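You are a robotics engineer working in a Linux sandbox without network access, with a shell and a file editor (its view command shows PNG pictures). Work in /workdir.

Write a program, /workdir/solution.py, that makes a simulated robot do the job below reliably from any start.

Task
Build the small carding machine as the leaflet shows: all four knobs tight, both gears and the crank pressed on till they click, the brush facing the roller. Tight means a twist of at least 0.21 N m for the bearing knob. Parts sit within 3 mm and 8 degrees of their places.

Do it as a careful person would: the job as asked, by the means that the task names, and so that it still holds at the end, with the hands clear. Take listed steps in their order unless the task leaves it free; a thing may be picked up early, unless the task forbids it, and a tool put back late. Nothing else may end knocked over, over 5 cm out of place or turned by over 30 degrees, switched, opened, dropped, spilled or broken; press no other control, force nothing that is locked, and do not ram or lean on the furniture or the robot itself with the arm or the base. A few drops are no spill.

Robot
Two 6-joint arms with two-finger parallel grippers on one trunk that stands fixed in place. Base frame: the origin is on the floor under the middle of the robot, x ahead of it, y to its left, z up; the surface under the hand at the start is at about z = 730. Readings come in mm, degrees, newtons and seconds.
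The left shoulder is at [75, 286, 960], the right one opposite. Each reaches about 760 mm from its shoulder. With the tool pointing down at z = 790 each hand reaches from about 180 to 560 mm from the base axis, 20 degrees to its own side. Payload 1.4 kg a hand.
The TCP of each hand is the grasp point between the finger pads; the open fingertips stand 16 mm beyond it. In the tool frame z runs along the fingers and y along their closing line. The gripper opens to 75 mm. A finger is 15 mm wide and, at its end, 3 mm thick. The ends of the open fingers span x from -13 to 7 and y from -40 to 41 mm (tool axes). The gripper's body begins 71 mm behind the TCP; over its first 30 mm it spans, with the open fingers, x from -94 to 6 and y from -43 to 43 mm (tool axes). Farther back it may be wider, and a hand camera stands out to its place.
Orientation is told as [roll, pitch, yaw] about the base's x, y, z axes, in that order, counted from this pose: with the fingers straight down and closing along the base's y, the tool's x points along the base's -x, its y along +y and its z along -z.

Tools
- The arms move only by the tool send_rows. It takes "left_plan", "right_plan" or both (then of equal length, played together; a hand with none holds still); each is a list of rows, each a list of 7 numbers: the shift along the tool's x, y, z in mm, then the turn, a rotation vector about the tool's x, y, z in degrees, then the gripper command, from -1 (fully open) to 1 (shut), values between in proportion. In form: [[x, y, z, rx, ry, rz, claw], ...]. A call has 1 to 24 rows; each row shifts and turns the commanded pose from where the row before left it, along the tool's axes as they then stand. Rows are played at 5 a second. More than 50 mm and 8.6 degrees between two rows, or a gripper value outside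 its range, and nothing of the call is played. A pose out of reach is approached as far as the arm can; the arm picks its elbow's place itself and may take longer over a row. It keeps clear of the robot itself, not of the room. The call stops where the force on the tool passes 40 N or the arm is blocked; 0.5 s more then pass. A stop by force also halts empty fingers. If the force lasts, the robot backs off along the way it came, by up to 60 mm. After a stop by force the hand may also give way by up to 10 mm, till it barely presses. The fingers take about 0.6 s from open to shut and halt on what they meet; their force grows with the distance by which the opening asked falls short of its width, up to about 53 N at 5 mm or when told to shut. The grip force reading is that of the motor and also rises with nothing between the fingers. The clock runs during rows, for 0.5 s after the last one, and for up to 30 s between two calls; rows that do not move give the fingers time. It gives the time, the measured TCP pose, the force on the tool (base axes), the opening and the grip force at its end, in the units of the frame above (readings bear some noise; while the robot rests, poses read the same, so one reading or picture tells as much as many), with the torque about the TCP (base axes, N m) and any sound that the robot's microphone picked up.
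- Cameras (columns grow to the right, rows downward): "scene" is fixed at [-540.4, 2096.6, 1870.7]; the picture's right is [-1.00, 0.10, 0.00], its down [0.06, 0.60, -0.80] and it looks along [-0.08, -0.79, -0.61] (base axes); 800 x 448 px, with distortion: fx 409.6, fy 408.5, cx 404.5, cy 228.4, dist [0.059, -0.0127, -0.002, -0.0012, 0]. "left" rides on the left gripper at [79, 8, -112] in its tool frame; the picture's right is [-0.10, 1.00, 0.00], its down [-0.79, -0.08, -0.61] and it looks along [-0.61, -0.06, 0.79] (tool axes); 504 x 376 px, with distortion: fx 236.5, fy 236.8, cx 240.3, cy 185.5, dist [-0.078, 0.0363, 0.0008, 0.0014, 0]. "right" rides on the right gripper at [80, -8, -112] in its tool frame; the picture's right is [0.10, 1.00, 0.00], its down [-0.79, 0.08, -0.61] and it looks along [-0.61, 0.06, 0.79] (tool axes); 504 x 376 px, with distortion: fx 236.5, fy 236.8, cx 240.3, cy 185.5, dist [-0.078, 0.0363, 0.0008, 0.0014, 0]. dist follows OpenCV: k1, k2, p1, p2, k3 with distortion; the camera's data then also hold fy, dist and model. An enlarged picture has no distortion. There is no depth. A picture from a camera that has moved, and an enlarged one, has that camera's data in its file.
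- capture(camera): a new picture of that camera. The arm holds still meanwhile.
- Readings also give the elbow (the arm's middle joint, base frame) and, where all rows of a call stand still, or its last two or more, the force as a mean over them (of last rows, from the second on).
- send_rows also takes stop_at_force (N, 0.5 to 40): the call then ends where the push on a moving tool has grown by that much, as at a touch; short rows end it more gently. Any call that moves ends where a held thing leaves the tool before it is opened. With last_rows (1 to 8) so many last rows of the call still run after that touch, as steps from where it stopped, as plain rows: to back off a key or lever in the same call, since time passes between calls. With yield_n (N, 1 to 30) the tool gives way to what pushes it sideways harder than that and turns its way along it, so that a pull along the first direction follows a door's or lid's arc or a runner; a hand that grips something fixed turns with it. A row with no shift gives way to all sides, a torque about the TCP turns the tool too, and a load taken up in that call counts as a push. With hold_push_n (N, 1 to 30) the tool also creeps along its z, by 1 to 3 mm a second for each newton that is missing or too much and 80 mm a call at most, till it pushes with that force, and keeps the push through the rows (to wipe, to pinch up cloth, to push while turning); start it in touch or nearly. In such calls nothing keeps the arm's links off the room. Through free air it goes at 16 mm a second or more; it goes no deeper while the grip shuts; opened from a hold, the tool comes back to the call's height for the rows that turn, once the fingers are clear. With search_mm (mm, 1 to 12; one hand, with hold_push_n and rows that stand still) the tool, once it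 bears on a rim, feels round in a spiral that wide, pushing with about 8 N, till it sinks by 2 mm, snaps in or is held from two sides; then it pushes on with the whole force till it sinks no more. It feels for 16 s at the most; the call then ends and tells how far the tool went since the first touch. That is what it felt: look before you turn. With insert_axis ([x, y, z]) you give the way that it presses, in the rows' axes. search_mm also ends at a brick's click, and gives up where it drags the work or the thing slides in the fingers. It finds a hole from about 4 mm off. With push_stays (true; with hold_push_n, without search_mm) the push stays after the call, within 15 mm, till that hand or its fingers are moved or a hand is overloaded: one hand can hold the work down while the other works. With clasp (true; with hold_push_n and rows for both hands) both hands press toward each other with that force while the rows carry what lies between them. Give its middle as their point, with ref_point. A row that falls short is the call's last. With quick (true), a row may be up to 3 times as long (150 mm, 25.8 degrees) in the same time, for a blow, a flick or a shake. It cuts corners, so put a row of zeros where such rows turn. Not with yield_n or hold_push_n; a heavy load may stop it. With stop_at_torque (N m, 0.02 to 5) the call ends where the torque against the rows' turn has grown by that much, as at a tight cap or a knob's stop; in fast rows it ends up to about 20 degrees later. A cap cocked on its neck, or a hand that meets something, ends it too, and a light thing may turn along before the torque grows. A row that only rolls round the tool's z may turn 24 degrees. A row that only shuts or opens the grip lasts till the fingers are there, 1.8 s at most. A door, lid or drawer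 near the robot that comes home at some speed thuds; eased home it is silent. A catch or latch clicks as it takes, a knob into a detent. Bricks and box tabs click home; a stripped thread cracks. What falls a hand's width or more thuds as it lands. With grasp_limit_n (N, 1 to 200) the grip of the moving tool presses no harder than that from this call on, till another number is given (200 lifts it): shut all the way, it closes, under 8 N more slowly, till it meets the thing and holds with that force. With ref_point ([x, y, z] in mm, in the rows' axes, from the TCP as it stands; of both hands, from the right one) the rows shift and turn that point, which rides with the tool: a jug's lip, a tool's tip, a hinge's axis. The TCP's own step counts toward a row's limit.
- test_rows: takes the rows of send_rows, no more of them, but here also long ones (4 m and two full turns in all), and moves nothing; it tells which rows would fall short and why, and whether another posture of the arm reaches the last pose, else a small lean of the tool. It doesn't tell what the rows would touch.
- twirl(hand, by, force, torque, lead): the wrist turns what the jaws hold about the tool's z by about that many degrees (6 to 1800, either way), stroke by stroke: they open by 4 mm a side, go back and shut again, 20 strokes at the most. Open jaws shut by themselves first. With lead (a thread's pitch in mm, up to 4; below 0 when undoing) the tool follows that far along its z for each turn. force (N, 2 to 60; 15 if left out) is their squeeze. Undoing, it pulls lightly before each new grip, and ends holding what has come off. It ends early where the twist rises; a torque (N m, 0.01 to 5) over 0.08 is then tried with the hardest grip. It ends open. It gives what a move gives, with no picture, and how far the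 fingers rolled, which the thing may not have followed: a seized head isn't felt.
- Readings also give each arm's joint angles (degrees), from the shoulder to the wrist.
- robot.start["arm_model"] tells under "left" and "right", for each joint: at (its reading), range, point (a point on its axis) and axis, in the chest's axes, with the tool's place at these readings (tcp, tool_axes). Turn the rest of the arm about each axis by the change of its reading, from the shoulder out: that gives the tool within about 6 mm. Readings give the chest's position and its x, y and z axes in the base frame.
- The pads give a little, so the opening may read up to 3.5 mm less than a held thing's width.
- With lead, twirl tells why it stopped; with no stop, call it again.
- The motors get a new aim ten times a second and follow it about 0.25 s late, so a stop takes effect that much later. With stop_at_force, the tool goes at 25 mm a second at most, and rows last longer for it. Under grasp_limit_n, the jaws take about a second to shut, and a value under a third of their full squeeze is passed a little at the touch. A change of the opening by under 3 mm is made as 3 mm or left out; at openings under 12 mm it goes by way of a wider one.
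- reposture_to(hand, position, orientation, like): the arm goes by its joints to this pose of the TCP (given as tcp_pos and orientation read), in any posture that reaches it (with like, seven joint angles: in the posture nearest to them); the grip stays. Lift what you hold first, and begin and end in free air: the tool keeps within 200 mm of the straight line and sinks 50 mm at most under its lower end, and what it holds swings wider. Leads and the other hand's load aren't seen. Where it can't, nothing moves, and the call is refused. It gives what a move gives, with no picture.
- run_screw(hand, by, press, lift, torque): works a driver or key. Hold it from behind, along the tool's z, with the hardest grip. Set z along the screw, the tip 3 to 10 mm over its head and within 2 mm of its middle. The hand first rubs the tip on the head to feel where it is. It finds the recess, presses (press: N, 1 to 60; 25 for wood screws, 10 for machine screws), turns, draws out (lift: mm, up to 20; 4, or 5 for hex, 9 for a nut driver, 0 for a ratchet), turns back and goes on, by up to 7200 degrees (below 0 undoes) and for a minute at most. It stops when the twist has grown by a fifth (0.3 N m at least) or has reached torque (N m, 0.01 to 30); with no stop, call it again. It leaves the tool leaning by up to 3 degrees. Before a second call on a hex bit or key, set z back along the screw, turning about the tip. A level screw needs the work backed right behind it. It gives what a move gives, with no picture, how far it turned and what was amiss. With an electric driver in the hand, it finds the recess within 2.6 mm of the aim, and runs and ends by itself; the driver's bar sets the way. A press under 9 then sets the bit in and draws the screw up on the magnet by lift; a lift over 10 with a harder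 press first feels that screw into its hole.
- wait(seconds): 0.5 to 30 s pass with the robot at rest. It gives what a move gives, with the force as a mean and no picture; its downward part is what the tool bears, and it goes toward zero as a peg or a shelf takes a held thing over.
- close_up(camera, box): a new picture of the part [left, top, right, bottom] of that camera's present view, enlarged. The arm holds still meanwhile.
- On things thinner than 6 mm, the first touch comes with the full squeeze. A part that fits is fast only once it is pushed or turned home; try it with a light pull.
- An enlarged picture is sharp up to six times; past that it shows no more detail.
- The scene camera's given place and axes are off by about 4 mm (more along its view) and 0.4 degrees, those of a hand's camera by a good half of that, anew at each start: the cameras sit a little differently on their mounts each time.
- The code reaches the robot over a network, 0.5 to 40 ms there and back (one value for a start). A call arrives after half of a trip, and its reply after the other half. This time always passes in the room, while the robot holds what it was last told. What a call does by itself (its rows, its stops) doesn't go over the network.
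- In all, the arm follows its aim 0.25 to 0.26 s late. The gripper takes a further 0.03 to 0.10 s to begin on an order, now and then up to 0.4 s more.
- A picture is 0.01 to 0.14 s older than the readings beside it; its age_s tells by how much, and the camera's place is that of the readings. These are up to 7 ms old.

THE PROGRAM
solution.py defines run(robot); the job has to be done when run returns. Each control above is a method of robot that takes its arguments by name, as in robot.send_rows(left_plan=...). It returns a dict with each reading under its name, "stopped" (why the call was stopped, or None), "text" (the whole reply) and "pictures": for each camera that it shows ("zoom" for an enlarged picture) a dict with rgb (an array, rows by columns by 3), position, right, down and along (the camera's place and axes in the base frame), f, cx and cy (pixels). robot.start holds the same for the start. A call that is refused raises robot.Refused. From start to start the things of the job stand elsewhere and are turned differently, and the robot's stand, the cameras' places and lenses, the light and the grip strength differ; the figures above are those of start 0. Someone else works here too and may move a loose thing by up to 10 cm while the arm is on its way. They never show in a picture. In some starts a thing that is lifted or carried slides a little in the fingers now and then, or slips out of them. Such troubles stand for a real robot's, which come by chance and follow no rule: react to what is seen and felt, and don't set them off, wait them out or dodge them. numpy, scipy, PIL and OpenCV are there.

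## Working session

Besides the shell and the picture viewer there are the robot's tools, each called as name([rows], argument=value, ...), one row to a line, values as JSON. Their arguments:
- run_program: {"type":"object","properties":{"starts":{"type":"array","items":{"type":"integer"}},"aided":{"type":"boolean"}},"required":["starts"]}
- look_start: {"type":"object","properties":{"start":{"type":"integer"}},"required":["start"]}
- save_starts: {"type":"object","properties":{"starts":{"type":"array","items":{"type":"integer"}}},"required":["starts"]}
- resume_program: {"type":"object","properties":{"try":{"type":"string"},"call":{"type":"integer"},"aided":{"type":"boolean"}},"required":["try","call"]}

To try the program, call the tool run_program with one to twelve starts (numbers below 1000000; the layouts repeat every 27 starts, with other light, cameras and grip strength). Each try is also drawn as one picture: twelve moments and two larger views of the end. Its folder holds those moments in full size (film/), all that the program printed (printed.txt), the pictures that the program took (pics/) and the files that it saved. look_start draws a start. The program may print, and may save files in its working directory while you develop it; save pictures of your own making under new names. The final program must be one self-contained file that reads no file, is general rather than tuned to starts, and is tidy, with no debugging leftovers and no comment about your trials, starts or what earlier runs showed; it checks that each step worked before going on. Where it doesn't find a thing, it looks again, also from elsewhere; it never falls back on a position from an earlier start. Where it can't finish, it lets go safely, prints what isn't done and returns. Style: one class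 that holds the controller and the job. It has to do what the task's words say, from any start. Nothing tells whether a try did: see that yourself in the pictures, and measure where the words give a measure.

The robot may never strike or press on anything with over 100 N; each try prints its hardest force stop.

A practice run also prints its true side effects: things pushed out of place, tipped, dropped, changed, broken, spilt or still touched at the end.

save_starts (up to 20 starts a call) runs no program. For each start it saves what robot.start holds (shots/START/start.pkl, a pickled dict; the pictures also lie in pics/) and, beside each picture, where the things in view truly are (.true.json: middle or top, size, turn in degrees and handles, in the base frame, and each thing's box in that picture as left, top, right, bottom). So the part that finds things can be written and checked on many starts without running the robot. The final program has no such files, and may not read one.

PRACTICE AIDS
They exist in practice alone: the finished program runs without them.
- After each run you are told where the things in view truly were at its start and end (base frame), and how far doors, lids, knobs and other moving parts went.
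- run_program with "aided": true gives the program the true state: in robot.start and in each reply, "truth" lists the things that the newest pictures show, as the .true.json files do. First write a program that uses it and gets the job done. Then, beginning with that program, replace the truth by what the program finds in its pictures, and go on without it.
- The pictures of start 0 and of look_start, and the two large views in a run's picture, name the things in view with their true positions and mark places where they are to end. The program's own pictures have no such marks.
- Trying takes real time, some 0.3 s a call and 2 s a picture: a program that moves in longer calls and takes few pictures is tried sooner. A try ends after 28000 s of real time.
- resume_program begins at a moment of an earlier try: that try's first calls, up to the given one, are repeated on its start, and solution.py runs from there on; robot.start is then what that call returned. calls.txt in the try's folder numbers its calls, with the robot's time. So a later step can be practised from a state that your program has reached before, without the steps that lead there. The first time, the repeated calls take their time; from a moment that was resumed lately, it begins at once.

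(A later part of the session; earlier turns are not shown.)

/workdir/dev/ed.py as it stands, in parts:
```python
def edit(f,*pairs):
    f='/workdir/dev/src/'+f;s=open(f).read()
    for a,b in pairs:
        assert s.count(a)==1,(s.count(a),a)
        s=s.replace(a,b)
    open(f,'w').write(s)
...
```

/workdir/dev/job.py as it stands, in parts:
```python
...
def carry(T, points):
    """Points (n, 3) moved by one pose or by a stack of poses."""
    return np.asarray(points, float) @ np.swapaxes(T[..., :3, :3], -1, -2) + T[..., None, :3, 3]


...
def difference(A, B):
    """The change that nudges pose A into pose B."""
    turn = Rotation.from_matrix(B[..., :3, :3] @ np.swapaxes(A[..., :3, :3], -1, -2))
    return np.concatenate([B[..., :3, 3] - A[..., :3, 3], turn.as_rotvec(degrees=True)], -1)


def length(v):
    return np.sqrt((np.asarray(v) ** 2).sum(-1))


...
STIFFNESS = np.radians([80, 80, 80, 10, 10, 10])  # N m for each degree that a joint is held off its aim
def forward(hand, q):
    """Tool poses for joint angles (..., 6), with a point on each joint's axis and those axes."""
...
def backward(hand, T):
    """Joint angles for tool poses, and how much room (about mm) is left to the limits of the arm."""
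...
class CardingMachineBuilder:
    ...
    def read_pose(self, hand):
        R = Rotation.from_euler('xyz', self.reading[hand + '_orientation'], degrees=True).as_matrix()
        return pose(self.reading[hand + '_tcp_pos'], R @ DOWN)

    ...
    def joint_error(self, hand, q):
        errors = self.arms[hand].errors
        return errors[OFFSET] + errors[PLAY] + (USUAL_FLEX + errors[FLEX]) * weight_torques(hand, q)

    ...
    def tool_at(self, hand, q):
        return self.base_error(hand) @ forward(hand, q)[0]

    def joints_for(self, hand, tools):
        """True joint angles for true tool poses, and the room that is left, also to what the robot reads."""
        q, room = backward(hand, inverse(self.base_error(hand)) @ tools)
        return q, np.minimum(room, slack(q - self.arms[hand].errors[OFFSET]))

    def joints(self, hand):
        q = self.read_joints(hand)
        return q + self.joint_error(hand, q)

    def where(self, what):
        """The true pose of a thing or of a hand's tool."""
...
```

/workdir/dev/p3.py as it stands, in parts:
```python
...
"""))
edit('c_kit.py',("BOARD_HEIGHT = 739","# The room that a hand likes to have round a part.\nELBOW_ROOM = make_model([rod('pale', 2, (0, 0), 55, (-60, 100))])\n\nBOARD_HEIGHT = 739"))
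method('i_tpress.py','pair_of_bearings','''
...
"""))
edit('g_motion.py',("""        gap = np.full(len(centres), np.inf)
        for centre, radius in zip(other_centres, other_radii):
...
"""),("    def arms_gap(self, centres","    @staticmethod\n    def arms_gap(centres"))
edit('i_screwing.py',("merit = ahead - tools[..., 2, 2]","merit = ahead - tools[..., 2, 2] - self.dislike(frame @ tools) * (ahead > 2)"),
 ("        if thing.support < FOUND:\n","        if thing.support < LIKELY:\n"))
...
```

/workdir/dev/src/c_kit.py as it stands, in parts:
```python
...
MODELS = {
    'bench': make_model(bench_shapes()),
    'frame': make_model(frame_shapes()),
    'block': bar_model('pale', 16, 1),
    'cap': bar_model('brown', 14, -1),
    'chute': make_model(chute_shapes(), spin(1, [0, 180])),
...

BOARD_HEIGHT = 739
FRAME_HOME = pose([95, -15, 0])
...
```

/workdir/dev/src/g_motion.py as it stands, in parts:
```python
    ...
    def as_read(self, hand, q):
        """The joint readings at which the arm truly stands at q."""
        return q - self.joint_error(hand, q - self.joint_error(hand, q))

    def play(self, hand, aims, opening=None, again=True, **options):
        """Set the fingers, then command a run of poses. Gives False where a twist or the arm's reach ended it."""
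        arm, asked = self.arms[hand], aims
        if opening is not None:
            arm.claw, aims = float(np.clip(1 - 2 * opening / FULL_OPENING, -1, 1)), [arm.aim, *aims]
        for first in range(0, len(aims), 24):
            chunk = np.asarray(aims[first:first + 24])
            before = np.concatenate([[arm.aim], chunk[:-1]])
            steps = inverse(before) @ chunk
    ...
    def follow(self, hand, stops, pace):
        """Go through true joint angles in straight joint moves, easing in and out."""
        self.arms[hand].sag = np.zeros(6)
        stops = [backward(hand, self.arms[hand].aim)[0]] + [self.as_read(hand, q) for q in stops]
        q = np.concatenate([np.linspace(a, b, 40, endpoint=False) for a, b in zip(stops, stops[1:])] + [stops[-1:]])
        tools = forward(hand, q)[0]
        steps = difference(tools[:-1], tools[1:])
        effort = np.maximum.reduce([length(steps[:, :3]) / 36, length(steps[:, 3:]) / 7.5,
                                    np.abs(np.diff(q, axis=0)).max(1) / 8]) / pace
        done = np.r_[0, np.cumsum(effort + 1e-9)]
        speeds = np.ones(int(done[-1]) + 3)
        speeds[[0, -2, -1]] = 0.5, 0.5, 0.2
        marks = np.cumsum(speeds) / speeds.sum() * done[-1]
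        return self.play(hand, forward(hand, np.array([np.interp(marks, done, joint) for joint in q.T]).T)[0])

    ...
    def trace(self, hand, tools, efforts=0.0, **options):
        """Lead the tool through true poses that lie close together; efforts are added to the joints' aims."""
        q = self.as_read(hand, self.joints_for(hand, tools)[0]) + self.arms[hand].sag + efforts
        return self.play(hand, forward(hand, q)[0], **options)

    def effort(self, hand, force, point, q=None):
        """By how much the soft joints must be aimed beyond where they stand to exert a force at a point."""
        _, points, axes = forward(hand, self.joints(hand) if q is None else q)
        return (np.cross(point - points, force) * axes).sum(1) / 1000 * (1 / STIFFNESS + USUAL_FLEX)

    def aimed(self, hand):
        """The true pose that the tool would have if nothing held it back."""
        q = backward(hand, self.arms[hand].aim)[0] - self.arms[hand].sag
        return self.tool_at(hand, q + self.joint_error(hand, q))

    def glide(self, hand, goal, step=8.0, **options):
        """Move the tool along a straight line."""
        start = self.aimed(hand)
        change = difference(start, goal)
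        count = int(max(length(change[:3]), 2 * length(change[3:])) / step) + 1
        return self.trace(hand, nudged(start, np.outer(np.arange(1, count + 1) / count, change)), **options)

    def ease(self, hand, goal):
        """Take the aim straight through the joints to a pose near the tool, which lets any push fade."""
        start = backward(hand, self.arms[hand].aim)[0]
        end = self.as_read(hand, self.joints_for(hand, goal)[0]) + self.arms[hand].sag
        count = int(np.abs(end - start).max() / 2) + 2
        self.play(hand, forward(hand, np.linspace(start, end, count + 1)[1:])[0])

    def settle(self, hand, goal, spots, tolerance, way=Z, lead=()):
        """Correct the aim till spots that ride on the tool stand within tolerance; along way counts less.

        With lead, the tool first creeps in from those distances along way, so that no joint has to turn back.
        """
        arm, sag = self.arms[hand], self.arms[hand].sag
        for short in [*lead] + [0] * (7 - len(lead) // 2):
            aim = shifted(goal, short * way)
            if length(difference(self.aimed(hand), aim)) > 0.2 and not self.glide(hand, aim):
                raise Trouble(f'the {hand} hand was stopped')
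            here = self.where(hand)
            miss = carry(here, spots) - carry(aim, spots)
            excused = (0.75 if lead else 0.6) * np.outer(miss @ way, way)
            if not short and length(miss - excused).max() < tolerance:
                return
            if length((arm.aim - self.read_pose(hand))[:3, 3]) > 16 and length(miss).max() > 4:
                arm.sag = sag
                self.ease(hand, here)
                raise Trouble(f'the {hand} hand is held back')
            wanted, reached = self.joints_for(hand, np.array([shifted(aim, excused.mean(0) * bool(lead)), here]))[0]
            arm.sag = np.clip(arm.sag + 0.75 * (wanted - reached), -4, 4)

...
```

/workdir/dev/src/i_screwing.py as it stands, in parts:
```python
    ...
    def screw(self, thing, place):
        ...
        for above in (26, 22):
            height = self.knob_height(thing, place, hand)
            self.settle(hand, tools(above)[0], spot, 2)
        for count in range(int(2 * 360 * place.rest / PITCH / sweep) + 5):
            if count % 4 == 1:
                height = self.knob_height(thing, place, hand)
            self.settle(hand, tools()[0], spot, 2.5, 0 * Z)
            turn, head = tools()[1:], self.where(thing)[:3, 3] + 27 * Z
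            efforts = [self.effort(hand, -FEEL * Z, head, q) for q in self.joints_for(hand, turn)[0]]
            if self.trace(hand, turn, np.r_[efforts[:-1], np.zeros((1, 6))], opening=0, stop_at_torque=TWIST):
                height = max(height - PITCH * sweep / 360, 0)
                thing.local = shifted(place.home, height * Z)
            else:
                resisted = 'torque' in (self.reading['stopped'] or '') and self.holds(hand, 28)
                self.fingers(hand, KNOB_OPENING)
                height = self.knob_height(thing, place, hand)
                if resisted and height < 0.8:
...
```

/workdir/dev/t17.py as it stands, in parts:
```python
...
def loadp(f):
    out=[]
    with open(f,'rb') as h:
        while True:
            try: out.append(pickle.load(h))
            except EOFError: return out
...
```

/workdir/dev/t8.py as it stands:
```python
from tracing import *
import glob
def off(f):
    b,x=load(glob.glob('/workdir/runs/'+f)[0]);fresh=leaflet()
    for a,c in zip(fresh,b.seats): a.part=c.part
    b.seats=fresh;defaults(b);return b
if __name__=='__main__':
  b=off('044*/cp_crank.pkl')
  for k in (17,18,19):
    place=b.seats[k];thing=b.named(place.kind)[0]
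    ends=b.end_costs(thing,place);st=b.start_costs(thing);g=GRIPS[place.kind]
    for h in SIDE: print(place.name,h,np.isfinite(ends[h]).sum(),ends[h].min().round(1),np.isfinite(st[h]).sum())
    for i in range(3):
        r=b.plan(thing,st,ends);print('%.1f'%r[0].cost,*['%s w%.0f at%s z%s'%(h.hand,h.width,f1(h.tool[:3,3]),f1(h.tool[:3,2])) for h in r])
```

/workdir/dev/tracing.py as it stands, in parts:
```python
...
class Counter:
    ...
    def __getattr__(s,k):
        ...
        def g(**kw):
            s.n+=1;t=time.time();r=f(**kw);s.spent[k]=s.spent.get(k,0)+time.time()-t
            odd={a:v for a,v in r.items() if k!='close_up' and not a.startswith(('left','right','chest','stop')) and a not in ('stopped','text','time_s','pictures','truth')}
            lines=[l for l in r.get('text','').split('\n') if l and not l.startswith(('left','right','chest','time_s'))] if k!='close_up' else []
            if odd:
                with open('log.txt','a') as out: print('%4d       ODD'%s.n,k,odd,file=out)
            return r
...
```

run_program(starts=[5,12,29,43,33,46])

```text
start 5: the program ran to its end; ended at 680 s after 458 calls; force stops 0; side effects: none; picture: runs/053_start5/film.png
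truly, at the start (base frame, mm): feed chute middle [435.0, 175.0, 749.0], turned -90.0 degrees; bearing block middle [345.0, 410.0, 747.0], turned 93.0 degrees; bearing cap middle [495.0, -288.0, 746.0], turned 0.0 degrees; brass washer middle [360.0, -20.0, 749.0], turned -90.0 degrees; brass washer middle [360.0, -70.0, 749.0], turned -90.0 degrees; bearing block middle [462.0, 509.0, 747.0], turned -125.0 degrees; bearing cap middle [559.0, -323.0, 746.0], turned 179.0 degrees; brass washer middle [360.0, -120.0, 749.0], turned -90.0 degrees; brass washer middle [360.0, -170.0, 749.0], turned -90.0 degrees; large carding roller middle [567.0, 327.0, 798.0], turned -90.0 degrees; small carding roller middle [574.0, -193.0, 768.0], turned -90.0 degrees; packer brush middle [491.0, 40.0, 758.0], turned 6.0 degrees; batt pick middle [435.0, 75.0, 793.0], turned -90.0 degrees; bearing knob middle [362.0, 203.0, 755.0], turned -139.0 degrees; bearing knob middle [496.0, -98.0, 755.0], turned 155.0 degrees; bearing knob middle [354.0, 90.0, 755.0], turned 149.0 degrees
truly, at the end (base frame, mm): feed chute middle [508.0, 176.0, 797.0], turned -79.0 degrees; bearing block middle [490.0, 48.0, 813.0], turned -79.0 degrees; bearing cap middle [495.0, -288.0, 746.0], turned 0.0 degrees; brass washer middle [368.0, -17.0, 749.0], turned -40.0 degrees; brass washer middle [360.0, -70.0, 749.0], turned -90.0 degrees; bearing block middle [569.0, 63.0, 813.0], turned 101.0 degrees; bearing cap middle [559.0, -323.0, 746.0], turned 179.0 degrees; brass washer middle [360.0, -120.0, 749.0], turned -90.0 degrees; brass washer middle [360.0, -170.0, 749.0], turned -90.0 degrees; large carding roller middle [413.0, 632.0, 784.0], turned -24.0 degrees; small carding roller middle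 [573.0, -193.0, 768.0], turned -90.0 degrees; packer brush middle [388.0, -6.0, 758.0], turned -123.0 degrees; batt pick middle [435.0, 75.0, 793.0], turned -90.0 degrees; bearing knob middle [362.0, 203.0, 755.0], turned -139.0 degrees; bearing knob middle [399.0, -107.0, 755.0], turned -159.0 degrees; bearing knob middle [354.0, 90.0, 755.0], turned 150.0 degrees
large roller: the left hand is held back
large roller: the left hand is held back
large roller: the left hand is held back
large roller: the left hand is held back
large roller: the left hand is held back
large roller: the left hand is held back
Stopped: the large roller could not be fitted.
Not done: large roller, small roller, far cap, near cap, far left washer, far right washer, near left washer, near right washer, far left knob, far right knob, near left knob, near right knob, large gear, small gear, crank, pick, brush

start 12: the program ran to its end; ended at 458 s after 296 calls; force stops 0; side effects: none; picture: runs/053_start12/film.png
truly, at the start (base frame, mm): feed chute middle [303.0, 212.0, 749.0], turned -44.0 degrees; bearing block middle [445.0, 478.0, 747.0], turned 0.0 degrees; bearing cap middle [445.0, -238.0, 746.0], turned 0.0 degrees; brass washer middle [310.0, 30.0, 749.0], turned -90.0 degrees; brass washer middle [310.0, -20.0, 749.0], turned -90.0 degrees; bearing block middle [445.0, 526.0, 747.0], turned 0.0 degrees; bearing cap middle [489.0, -337.0, 744.0], turned -28.0 degrees; brass washer middle [310.0, -70.0, 749.0], turned -90.0 degrees; brass washer middle [310.0, -120.0, 749.0], turned -90.0 degrees; large carding roller middle [517.0, 377.0, 798.0], turned -90.0 degrees; small carding roller middle [524.0, -143.0, 768.0], turned -90.0 degrees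; packer brush middle [389.0, 66.0, 763.0], turned 140.0 degrees; batt pick middle [385.0, 125.0, 793.0], turned -90.0 degrees; bearing knob middle [280.0, 427.0, 755.0], turned -65.0 degrees; bearing knob middle [333.0, 440.0, 755.0], turned 15.0 degrees; bearing knob middle [449.0, 277.0, 755.0], turned -39.0 degrees
truly, at the end (base frame, mm): feed chute middle [535.0, 227.0, 797.0], turned 90.0 degrees; bearing block middle [494.0, 105.0, 813.0], turned -90.0 degrees; bearing cap middle [445.0, -238.0, 746.0], turned 0.0 degrees; brass washer middle [310.0, 30.0, 749.0], turned -90.0 degrees; brass washer middle [310.0, -20.0, 749.0], turned -90.0 degrees; bearing block middle [575.0, 104.0, 813.0], turned -90.0 degrees; bearing cap middle [489.0, -337.0, 744.0], turned -28.0 degrees; brass washer middle [310.0, -70.0, 749.0], turned -90.0 degrees; brass washer middle [310.0, -120.0, 749.0], turned -90.0 degrees; large carding roller middle [417.0, 499.0, 793.0], turned 27.0 degrees; small carding roller middle [523.0, -143.0, 768.0], turned -90.0 degrees; packer brush middle [389.0, 66.0, 763.0], turned 140.0 degrees; batt pick middle [385.0, 125.0, 793.0], turned -90.0 degrees; bearing knob middle [280.0, 427.0, 755.0], turned -65.0 degrees; bearing knob middle [333.0, 440.0, 755.0], turned 15.0 degrees; bearing knob middle [449.0, 277.0, 755.0], turned -39.0 degrees
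large roller: the left hand is held back
large roller: the left hand is held back
large roller: the left hand is held back
large roller: the left hand is held back
large roller: the left hand is held back
large roller: the left hand is held back
Stopped: the large roller could not be fitted.
Not done: large roller, small roller, far cap, near cap, far left washer, far right washer, near left washer, near right washer, far left knob, far right knob, near left knob, near right knob, large gear, small gear, crank, pick, brush

start 29: the program ran to its end; ended at 656 s after 471 calls; force stops 0; side effects: none; picture: runs/053_start29/film.png
truly, at the start (base frame, mm): feed chute middle [499.0, 89.0, 749.0], turned 73.0 degrees; bearing block middle [545.0, 328.0, 747.0], turned 0.0 degrees; bearing cap middle [633.0, -417.0, 746.0], turned 1.0 degrees; brass washer middle [410.0, -120.0, 749.0], turned -90.0 degrees; brass washer middle [410.0, -170.0, 749.0], turned -90.0 degrees; bearing block middle [458.0, 424.0, 739.0], turned -3.0 degrees; bearing cap middle [476.0, -496.0, 739.0], turned -4.0 degrees; brass washer middle [410.0, -220.0, 749.0], turned -90.0 degrees; brass washer middle [410.0, -270.0, 749.0], turned -90.0 degrees; large carding roller middle [617.0, 227.0, 798.0], turned -90.0 degrees; small carding roller middle [624.0, -293.0, 768.0], turned -90.0 degrees; packer brush middle [441.0, -130.0, 768.0], turned -137.0 degrees; batt pick middle [485.0, -25.0, 793.0], turned -90.0 degrees; bearing knob middle [419.0, 225.0, 755.0], turned 32.0 degrees; bearing knob middle [367.0, 150.0, 746.0], turned -74.0 degrees; bearing knob middle [386.0, 38.0, 755.0], turned 87.0 degrees
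truly, at the end (base frame, mm): feed chute middle [534.0, 71.0, 797.0], turned 112.0 degrees; bearing block middle [542.0, -59.0, 813.0], turned -68.0 degrees; bearing cap middle [633.0, -417.0, 746.0], turned 1.0 degrees; brass washer middle [409.0, -120.0, 749.0], turned -90.0 degrees; brass washer middle [410.0, -170.0, 749.0], turned -90.0 degrees; bearing block middle [617.0, -29.0, 813.0], turned -68.0 degrees; bearing cap middle [476.0, -496.0, 739.0], turned -4.0 degrees; brass washer middle [410.0, -220.0, 749.0], turned -90.0 degrees; brass washer middle [410.0, -270.0, 749.0], turned -90.0 degrees; large carding roller middle [450.0, 585.0, 784.0], turned 142.0 degrees; small carding roller middle [623.0, -293.0, 768.0], turned -90.0 degrees; packer brush middle [452.0, -118.0, 758.0], turned -138.0 degrees; batt pick middle [485.0, -25.0, 793.0], turned -90.0 degrees; bearing knob middle [419.0, 225.0, 755.0], turned 32.0 degrees; bearing knob middle [367.0, 150.0, 746.0], turned -74.0 degrees; bearing knob middle [386.0, 38.0, 755.0], turned 87.0 degrees
large roller: the left hand is held back
large roller: the left hand is held back
large roller: the left hand is held back
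large roller: the left hand is held back
large roller: the left hand is held back
large roller: the left hand is held back
Stopped: the large roller could not be fitted.
Not done: large roller, small roller, far cap, near cap, far left washer, far right washer, near left washer, near right washer, far left knob, far right knob, near left knob, near right knob, large gear, small gear, crank, pick, brush

start 43: the program ran to its end; ended at 432 s after 296 calls; force stops 0; side effects: none; picture: runs/053_start43/film.png
truly, at the start (base frame, mm): feed chute middle [335.0, 75.0, 749.0], turned -90.0 degrees; bearing block middle [395.0, 328.0, 747.0], turned 0.0 degrees; bearing cap middle [395.0, -388.0, 746.0], turned 0.0 degrees; brass washer middle [260.0, -120.0, 749.0], turned -90.0 degrees; brass washer middle [260.0, -170.0, 749.0], turned -90.0 degrees; bearing block middle [371.0, 424.0, 744.0], turned -171.0 degrees; bearing cap middle [395.0, -436.0, 746.0], turned 0.0 degrees; brass washer middle [260.0, -220.0, 749.0], turned -90.0 degrees; brass washer middle [260.0, -270.0, 749.0], turned -90.0 degrees; large carding roller middle [467.0, 227.0, 798.0], turned -90.0 degrees; small carding roller middle [474.0, -293.0, 768.0], turned -90.0 degrees; packer brush middle [386.0, -120.0, 758.0], turned 70.0 degrees; batt pick middle [335.0, -25.0, 793.0], turned -90.0 degrees; bearing knob middle [410.0, -70.0, 752.0], turned -17.0 degrees; bearing knob middle [247.0, 274.0, 755.0], turned -115.0 degrees; bearing knob middle [214.0, 180.0, 746.0], turned -106.0 degrees
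truly, at the end (base frame, mm): feed chute middle [485.0, 77.0, 797.0], turned -90.0 degrees; bearing block middle [524.0, -44.0, 813.0], turned -90.0 degrees; bearing cap middle [395.0, -388.0, 746.0], turned 0.0 degrees; brass washer middle [260.0, -120.0, 749.0], turned -90.0 degrees; brass washer middle [260.0, -170.0, 749.0], turned -90.0 degrees; bearing block middle [444.0, -45.0, 813.0], turned 90.0 degrees; bearing cap middle [395.0, -436.0, 746.0], turned 0.0 degrees; brass washer middle [260.0, -220.0, 749.0], turned -90.0 degrees; brass washer middle [260.0, -270.0, 749.0], turned -90.0 degrees; large carding roller middle [420.0, 306.0, 793.0], turned -41.0 degrees; small carding roller middle [473.0, -293.0, 768.0], turned -90.0 degrees; packer brush middle [386.0, -120.0, 758.0], turned 66.0 degrees; batt pick middle [335.0, -25.0, 793.0], turned -90.0 degrees; bearing knob middle [410.0, -70.0, 752.0], turned -17.0 degrees; bearing knob middle [247.0, 274.0, 755.0], turned -115.0 degrees; bearing knob middle [214.0, 180.0, 746.0], turned -106.0 degrees
large roller: the left hand is held back
large roller: the left hand is held back
large roller: the left hand is held back
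large roller: the left hand is held back
large roller: the left hand is held back
large roller: the left hand is held back
Stopped: the large roller could not be fitted.
Not done: large roller, small roller, far cap, near cap, far left washer, far right washer, near left washer, near right washer, far left knob, far right knob, near left knob, near right knob, large gear, small gear, crank, pick, brush

start 33: the program ran to its end; ended at 455 s after 292 calls; force stops 0; side effects: none; picture: runs/053_start33/film.png
truly, at the start (base frame, mm): feed chute middle [385.0, 225.0, 749.0], turned -90.0 degrees; bearing block middle [445.0, 478.0, 747.0], turned 0.0 degrees; bearing cap middle [569.0, -237.0, 746.0], turned 175.0 degrees; brass washer middle [310.0, 30.0, 749.0], turned -90.0 degrees; brass washer middle [310.0, -20.0, 749.0], turned -90.0 degrees; bearing block middle [386.0, 553.0, 747.0], turned 7.0 degrees; bearing cap middle [379.0, -315.0, 746.0], turned -100.0 degrees; brass washer middle [310.0, -70.0, 749.0], turned -90.0 degrees; brass washer middle [310.0, -120.0, 749.0], turned -90.0 degrees; large carding roller middle [517.0, 377.0, 798.0], turned -90.0 degrees; small carding roller middle [524.0, -143.0, 768.0], turned -90.0 degrees; packer brush middle [434.0, 24.0, 763.0], turned 48.0 degrees; batt pick middle [385.0, 125.0, 793.0], turned -90.0 degrees; bearing knob middle [328.0, 167.0, 755.0], turned -178.0 degrees; bearing knob middle [289.0, 429.0, 755.0], turned 3.0 degrees; bearing knob middle [335.0, 356.0, 755.0], turned 46.0 degrees
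truly, at the end (base frame, mm): feed chute middle [535.0, 227.0, 797.0], turned -90.0 degrees; bearing block middle [494.0, 104.0, 813.0], turned -90.0 degrees; bearing cap middle [569.0, -237.0, 746.0], turned 175.0 degrees; brass washer middle [310.0, 30.0, 749.0], turned -90.0 degrees; brass washer middle [310.0, -20.0, 749.0], turned -90.0 degrees; bearing block middle [575.0, 104.0, 813.0], turned -90.0 degrees; bearing cap middle [379.0, -315.0, 746.0], turned -100.0 degrees; brass washer middle [310.0, -70.0, 749.0], turned -90.0 degrees; brass washer middle [310.0, -120.0, 749.0], turned -90.0 degrees; large carding roller middle [447.0, 476.0, 793.0], turned 101.0 degrees; small carding roller middle [523.0, -143.0, 768.0], turned -90.0 degrees; packer brush middle [435.0, 24.0, 763.0], turned 48.0 degrees; batt pick middle [385.0, 125.0, 793.0], turned -90.0 degrees; bearing knob middle [328.0, 167.0, 755.0], turned -178.0 degrees; bearing knob middle [289.0, 429.0, 755.0], turned 3.0 degrees; bearing knob middle [335.0, 356.0, 755.0], turned 46.0 degrees
large roller: the left hand is held back
large roller: the left hand is held back
large roller: the left hand is held back
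large roller: the left hand is held back
large roller: the left hand is held back
large roller: the left hand is held back
Stopped: the large roller could not be fitted.
Not done: large roller, small roller, far cap, near cap, far left washer, far right washer, near left washer, near right washer, far left knob, far right knob, near left knob, near right knob, large gear, small gear, crank, pick, brush

start 46: the program ran to its end; ended at 664 s after 465 calls; force stops 0; side effects: none; picture: runs/053_start46/film.png
truly, at the start (base frame, mm): feed chute middle [435.0, 275.0, 749.0], turned -90.0 degrees; bearing block middle [495.0, 528.0, 747.0], turned 0.0 degrees; bearing cap middle [495.0, -188.0, 746.0], turned 0.0 degrees; brass washer middle [360.0, 80.0, 749.0], turned -90.0 degrees; brass washer middle [360.0, 30.0, 749.0], turned -90.0 degrees; bearing block middle [586.0, 571.0, 747.0], turned 2.0 degrees; bearing cap middle [577.0, -250.0, 746.0], turned 170.0 degrees; brass washer middle [360.0, -20.0, 749.0], turned -90.0 degrees; brass washer middle [360.0, -70.0, 749.0], turned -90.0 degrees; large carding roller middle [567.0, 427.0, 798.0], turned -90.0 degrees; small carding roller middle [574.0, -93.0, 768.0], turned -90.0 degrees; packer brush middle [436.0, 102.0, 756.0], turned 86.0 degrees; batt pick middle [435.0, 175.0, 793.0], turned -90.0 degrees; bearing knob middle [383.0, 458.0, 755.0], turned -79.0 degrees; bearing knob middle [475.0, 180.0, 755.0], turned -10.0 degrees; bearing knob middle [474.0, -26.0, 755.0], turned 45.0 degrees
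truly, at the end (base frame, mm): feed chute middle [511.0, 282.0, 797.0], turned 100.0 degrees; bearing block middle [572.0, 168.0, 813.0], turned -80.0 degrees; bearing cap middle [495.0, -188.0, 746.0], turned 0.0 degrees; brass washer middle [360.0, 80.0, 749.0], turned -90.0 degrees; brass washer middle [360.0, 30.0, 749.0], turned -90.0 degrees; bearing block middle [492.0, 153.0, 813.0], turned -80.0 degrees; bearing cap middle [577.0, -250.0, 746.0], turned 170.0 degrees; brass washer middle [360.0, -20.0, 749.0], turned -90.0 degrees; brass washer middle [360.0, -70.0, 749.0], turned -90.0 degrees; large carding roller middle [431.0, 543.0, 793.0], turned 44.0 degrees; small carding roller middle [573.0, -93.0, 768.0], turned -90.0 degrees; packer brush middle [436.0, 102.0, 756.0], turned 86.0 degrees; batt pick middle [435.0, 175.0, 793.0], turned -90.0 degrees; bearing knob middle [383.0, 458.0, 755.0], turned -79.0 degrees; bearing knob middle [409.0, 251.0, 755.0], turned -1.0 degrees; bearing knob middle [474.0, -26.0, 755.0], turned 45.0 degrees
large roller: the left hand is held back
large roller: the left hand is held back
large roller: the left hand is held back
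large roller: the left hand is held back
large roller: the left hand is held back
large roller: the left hand is held back
Stopped: the large roller could not be fitted.
Not done: large roller, small roller, far cap, near cap, far left washer, far right washer, near left washer, near right washer, far left knob, far right knob, near left knob, near right knob, large gear, small gear, crank, pick, brush
```

```bash
cd /workdir/dev; export PYTHONPATH=/workdir/dev:$PYTHONPATH; cat > t22.py <<'E'
from t17 import *
for f in sorted(glob.glob('/workdir/runs/053*/plays.pkl')):
    P=[p for p in loadp(f) if p['load']=='large roller']
    print(f[14:28])
    for p in P[:9]:
        q=backward(p['hand'],p['aims'][-1])[0]
        _,pts,ax=forward(p['hand'],p['q'])
        print('  ',p['n'],p['stack'][1:3],'lag',(p['aims'][-1]-p['pose'])[:3,3],'dq',q-p['q'],'F',np.array(p['F']))
    if '29' in f: break
E
python3 t22.py; grep -n -A14 "> engage large" /workdir/runs/053_start43/log.txt | head -16 | cut -c1-200
```

```text
053_start12/pl
   161 ['trace', 'glide'] lag [ 3.39  1.32 12.43] dq [-0.07 -1.16 -0.54  0.6   0.52 -0.17] F [-2.3 -0.2 -2.7]
   163 ['trace', 'glide'] lag [ 3.65  3.89 18.  ] dq [ 0.05 -1.14 -1.6   1.16  1.61 -0.11] F [-0.2 -0.1 -4.8]
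   164 ['go_to', 'travel'] lag [ 3.21 -6.67 17.57] dq [ 0.03 -1.45 -0.22 -1.14 -2.17 -0.04] F [ 2.9 -0.3 -2.6]
   165 ['trace', 'glide'] lag [ 2.03 -6.98 15.71] dq [ 0.11 -1.42  0.28 -1.36 -2.27  0.06] F [-0.3  0.9 -3.9]
   169 ['trace', 'glide'] lag [ 2.05 -7.23 17.19] dq [ 0.14 -1.26 -0.5  -0.54 -2.17  0.21] F [-0.2 -0.1 -3.8]
   170 ['settle', 'settle'] lag [-0.7  -1.21  2.  ] dq [ 0.03 -0.65  0.77 -0.62 -0.24  0.01] F [1.2 0.6 0.9]
   171 ['trace', 'glide'] lag [ 1.54 -5.56 16.45] dq [-0.01 -1.6   0.22 -0.91 -1.9   0.18] F [-3.8  1.2 -4.4]
   172 ['go_to', 'rest'] lag [0.55 0.72 6.5 ] dq [ 0.01 -1.   -0.57  0.12  0.22  0.33] F [ 2.6  0.1 -1.4]
   179 ['go_to', 'travel'] lag [ 3.26 -7.87 16.92] dq [ 0.15 -0.99 -0.83 -0.71 -2.15 -0.05] F [-6.3  1.7 -3.5]
053_start29/pl
   347 ['trace', 'glide'] lag [ 6.66 -5.37 11.63] dq [ 0.23 -0.25 -1.28 -0.31 -1.22 -0.17] F [-7.2 -0.5 -2.7]
   349 ['trace', 'glide'] lag [10.   -4.26 24.21] dq [-0.08 -0.74 -2.93  0.13 -1.96 -0.26] F [-8.2 -1.7 -6. ]
   350 ['go_to', 'travel'] lag [ 8.25 -8.88 28.92] dq [-0.12 -1.27 -0.69 -3.51 -1.65  0.57] F [ 2.2 -1.1 -3.2]
   351 ['trace', 'glide'] lag [  7.44 -10.15  25.6 ] dq [ 0.06 -0.88 -0.78 -3.4  -1.76  0.62] F [-1.   0.4 -2. ]
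   355 ['trace', 'glide'] lag [  5.81 -10.35  27.  ] dq [ 0.03 -0.81 -1.69 -1.88 -2.51  0.44] F [-6.3  3.2 -3.4]
   356 ['settle', 'settle'] lag [ 4.18 -9.3  19.09] dq [ 0.04 -0.61 -1.22 -1.38 -2.21  0.98] F [ 4.6 -0.3 -3.9]
   357 ['trace', 'glide'] lag [  4.61 -12.04  33.75] dq [ 0.21 -1.52 -2.23 -0.91 -2.26  0.73] F [ 0.7  0.5 -4. ]
   358 ['go_to', 'rest'] lag [1.87 2.56 5.63] dq [-0.58 -0.42 -0.93  0.21 -0.04 -0.23] F [ 2.6 -0.1 -2.5]
   365 ['go_to', 'travel'] lag [  6.43 -14.16  30.51] dq [ 0.34 -1.02 -1.57 -2.83 -2.04  0.24] F [-7.4  4.4 -4.5]
238: 161   202  > engage large roller large roller
239- 162       ODD send_rows {'head pan, tilt': [2.8, 62.8]}
240- 163       ODD send_rows {'head pan, tilt': [2.8, 62.8]}
241- 164       ODD send_rows {'head pan, tilt': [2.8, 62.8]}
242- 165       ODD send_rows {'head pan, tilt': [2.8, 62.8]}
243- 167   213   look#39 lr cam [0.8 0.6 0.1] [-0.4 1.2 0.2] | frame 0.90/260  | large roller 0.79/144 [-0.4 0.1 -0.1 0.1 -0.5 -0.2]
244- 168       ODD send_rows {'head pan, tilt': [2.8, 62.8]}
245- 169       ODD send_rows {'head pan, tilt': [2.8, 62.8]}
246- 169   215   TROUBLE the left hand is held back
247- 169   215   CHECKPOINT t1
248- 169   215  > recover
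249- 170       ODD send_rows {'head pan, tilt': [2.8, 62.8]}
250- 171       ODD send_rows {'head pan, tilt': [2.8, 62.8]}
251- 172       ODD send_rows {'head pan, tilt': [2.8, 62.8]}
252- 172   223   > find_frame
--
```

```bash
cd /workdir/dev; export PYTHONPATH=/workdir/dev:$PYTHONPATH; grep -c "head pan" /workdir/runs/05[13]*/log.txt; cat > t22.py <<'E'
from t17 import *
for f in sorted(glob.glob('/workdir/runs/053*/plays.pkl')):
  for kind in ('large roller','block','chute'):
    P=[p for p in loadp(f) if p['load']==kind and p['ok'] and ('travel' in p['stack'] or 'rest' in p['stack']) and 'ease' not in p['stack']]
    A=[];B=[]
    for p in P:
        q=backward(p['hand'],p['aims'][-1])[0]
        T,pts,ax=forward(p['hand'],p['q'])
        c=carry(T,[[0,0,8+24 if kind=='large roller' else 10]])[0]
        A.append((np.cross(c-pts,Z)*ax).sum(1)/1000/STIFFNESS);B.append(q-p['q'])
    A=np.array(A);B=np.array(B)
    w=(A*B).sum()/(A*A).sum()
    print(f[14:26],kind,len(P),'w %.2f'%w,'each',(A*B).sum(0)/(A*A+1e-9).sum(0),'res',(B-w*A).std(0))
E
python3 t22.py
```

```text
/workdir/runs/051_start0/log.txt:0
/workdir/runs/051_start12/log.txt:0
/workdir/runs/051_start16/log.txt:0
/workdir/runs/051_start2/log.txt:0
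/workdir/runs/051_start3/log.txt:0
/workdir/runs/051_start5/log.txt:0
/workdir/runs/053_start12/log.txt:0
/workdir/runs/053_start29/log.txt:0
/workdir/runs/053_start33/log.txt:0
/workdir/runs/053_start43/log.txt:202
/workdir/runs/053_start46/log.txt:0
/workdir/runs/053_start5/log.txt:0
053_start12/ large roller 31 w 3.35 each [0.   3.58 3.68 2.45 3.48 1.67] res [0.16 0.35 0.62 0.6  0.41 0.23]
053_start12/ block 6 w 0.38 each [ 0.   -0.35  2.53 -0.37  1.    2.99] res [0.08 0.43 0.45 0.42 0.18 0.1 ]
053_start12/ chute 3 w -0.13 each [ 0.   -0.27  0.8  -1.49  0.85 18.13] res [0.02 0.06 0.31 0.16 0.11 0.08]
053_start29/ large roller 28 w 3.23 each [ 0.    2.46  5.28  2.68  4.93 15.65] res [0.25 0.43 0.55 0.54 0.56 0.31]
053_start29/ block 8 w 0.35 each [ 0.   -1.    1.73  0.39  1.12  1.97] res [0.16 0.52 0.27 0.49 0.24 0.21]
053_start29/ chute 8 w 0.19 each [ 0.   -0.03  0.79  0.09  0.59  3.  ] res [0.26 0.2  0.22 0.3  0.25 0.33]
053_start33/ large roller 29 w 2.63 each [ 0.    2.68  1.49  3.32  2.56 21.26] res [0.2  0.41 0.82 0.71 0.48 0.25]
053_start33/ block 6 w 0.44 each [  0.     1.31  -1.33   0.82  -0.1  -14.7 ] res [0.11 0.44 0.61 0.51 0.06 0.24]
053_start33/ chute 3 w 0.18 each [  0.    -0.52   2.84  -5.29  -1.05 -16.51] res [0.06 0.23 0.47 0.34 0.04 0.11]
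053_start43/ large roller 28 w 2.79 each [ 0.    3.09  1.77  2.4   3.51 -1.5 ] res [0.28 0.4  0.47 0.56 0.53 0.31]
053_start43/ block 6 w 0.68 each [ 0.    0.76 -0.71  0.91  0.77 -4.72] res [0.14 0.36 0.46 0.37 0.15 0.11]
053_start43/ chute 3 w 0.50 each [ 0.    1.26 -3.86  3.42  2.58 11.48] res [0.08 0.15 0.42 0.13 0.21 0.09]
053_start46/ large roller 29 w 3.03 each [ 0.    2.78  2.66  3.2   3.1  18.22] res [0.18 0.42 0.59 0.7  0.37 0.35]
053_start46/ block 6 w 0.23 each [ 0.    0.29  0.72 -0.12  0.33  3.21] res [0.12 0.43 0.29 0.38 0.19 0.11]
053_start46/ chute 6 w -0.06 each [ 0.   -0.93  2.21  5.08 -0.09  5.45] res [0.14 0.31 0.23 0.15 0.14 0.29]
053_start5/p large roller 28 w 3.02 each [ 0.    2.84  2.27  2.97  3.37 -1.54] res [0.14 0.55 0.56 0.79 0.5  0.35]
053_start5/p block 6 w 0.15 each [  0.    -0.8    3.21  -0.43   0.8  -38.03] res [0.11 0.64 0.87 0.51 0.17 0.22]
053_start5/p chute 5 w 0.01 each [ 0.   -0.25  0.94  0.01 -0.06 -9.08] res [0.19 0.41 0.42 0.22 0.05 0.1 ]
```

View /workdir/runs/053_start43/film.png

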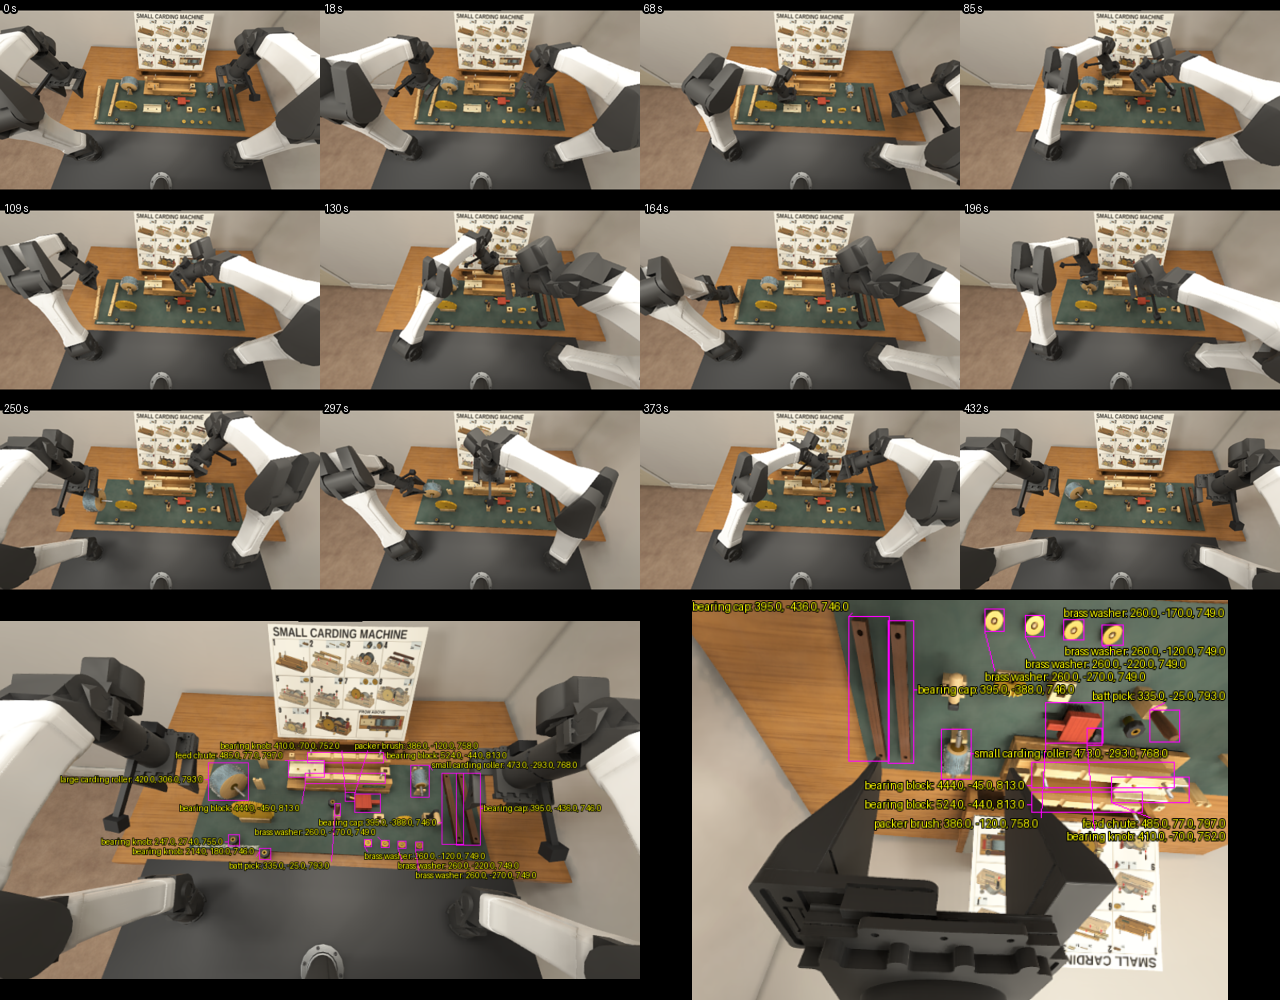

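```bash
cd /workdir/dev; export PYTHONPATH=/workdir/dev:$PYTHONPATH; cat > p5.py <<'E'
from ed import *
edit('c_kit.py',("BOARD_HEIGHT = 739","WEIGHTS = dict.fromkeys(MODELS, 0.3) | {'large roller': 3.0, 'small roller': 1.1}  # N\n\nBOARD_HEIGHT = 739"))
edit('g_motion.py',("    def play(self",'''    def effort(self, hand, force, point, q=None):
        """By how much the soft joints must be aimed beyond where they stand to exert a force at a point."""
        _, points, axes = forward(hand, self.joints(hand) if q is None else q)
        return (np.cross(point[..., None, :] - points, force) * axes).sum(-1) / 1000 * (1 / STIFFNESS + USUAL_FLEX)

    def burden(self, hand, q):
        """The effort that bears the weight of the hand's load."""
        load = self.arms[hand].load
        return self.effort(hand, WEIGHTS[load.kind] * Z, (self.tool_at(hand, q) @ load.local)[..., :3, 3], q) if load else 0.0

    def aim_for(self, hand, q):
        """The joint angles to command for the arm to truly stand at q."""
        return self.as_read(hand, q) + self.burden(hand, q) + self.arms[hand].sag

    def aimed(self, hand, sag=None):
        """The true pose that the tool would have if nothing held it back."""
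        q = backward(hand, self.arms[hand].aim)[0] - (self.arms[hand].sag if sag is None else sag)
        q = q + self.joint_error(hand, q)
        return self.tool_at(hand, q - self.burden(hand, q))

    def play(self'''),
("""    def effort(self, hand, force, point, q=None):
        \"\"\"By how much the soft joints must be aimed beyond where they stand to exert a force at a point.\"\"\"
        _, points, axes = forward(hand, self.joints(hand) if q is None else q)
        return (np.cross(point - points, force) * axes).sum(1) / 1000 * (1 / STIFFNESS + USUAL_FLEX)

    def aimed(self, hand):
        \"\"\"The true pose that the tool would have if nothing held it back.\"\"\"
        q = backward(hand, self.arms[hand].aim)[0] - self.arms[hand].sag
        return self.tool_at(hand, q + self.joint_error(hand, q))

""",""),
("[self.as_read(hand, q) for q in stops]","[self.aim_for(hand, q) for q in stops]"),
("q = self.as_read(hand, self.joints_for(hand, tools)[0]) + self.arms[hand].sag + efforts","q = self.aim_for(hand, self.joints_for(hand, tools)[0]) + efforts"),
("end = self.as_read(hand, self.joints_for(hand, goal)[0]) + self.arms[hand].sag","end = self.aim_for(hand, self.joints_for(hand, goal)[0])"),
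("length((arm.aim - self.read_pose(hand))[:3, 3]) > 16 and","length((self.aimed(hand, 0) - here)[:3, 3]) > 19 and"))
edit('i_screwing.py',("efforts = [self.effort(hand, -FEEL * Z, head, q) for q in self.joints_for(hand, turn)[0]]","efforts = self.effort(hand, -FEEL * Z, head, self.joints_for(hand, turn)[0])"))
E
python3 p5.py; sed -i "s/'time_s','pictures','truth')/'time_s','pictures','truth','head pan, tilt')/" tracing.py; cd ..; ./full.sh; cd dev; cat > t23.py <<'E'
from t8 import *
b=off('053_start43/cp_t1.pkl');print(b.burden('left',b.joints('left')),b.burden('left',np.array([b.joints('left')]*2)).shape,difference(b.aimed('left',0),b.where('left')),b.arms['left'].sag,difference(b.aimed('left'),b.where('left')))
E
python3 t23.py
```

```text
[ 0.   -1.22 -0.79 -1.75 -1.65 -0.06] (2, 6) [ 8.07 -7.95 18.34 -2.9  -2.17 -0.47] [0. 0. 0. 0. 0. 0.] [ 8.07 -7.95 18.34 -2.9  -2.17 -0.47]
```

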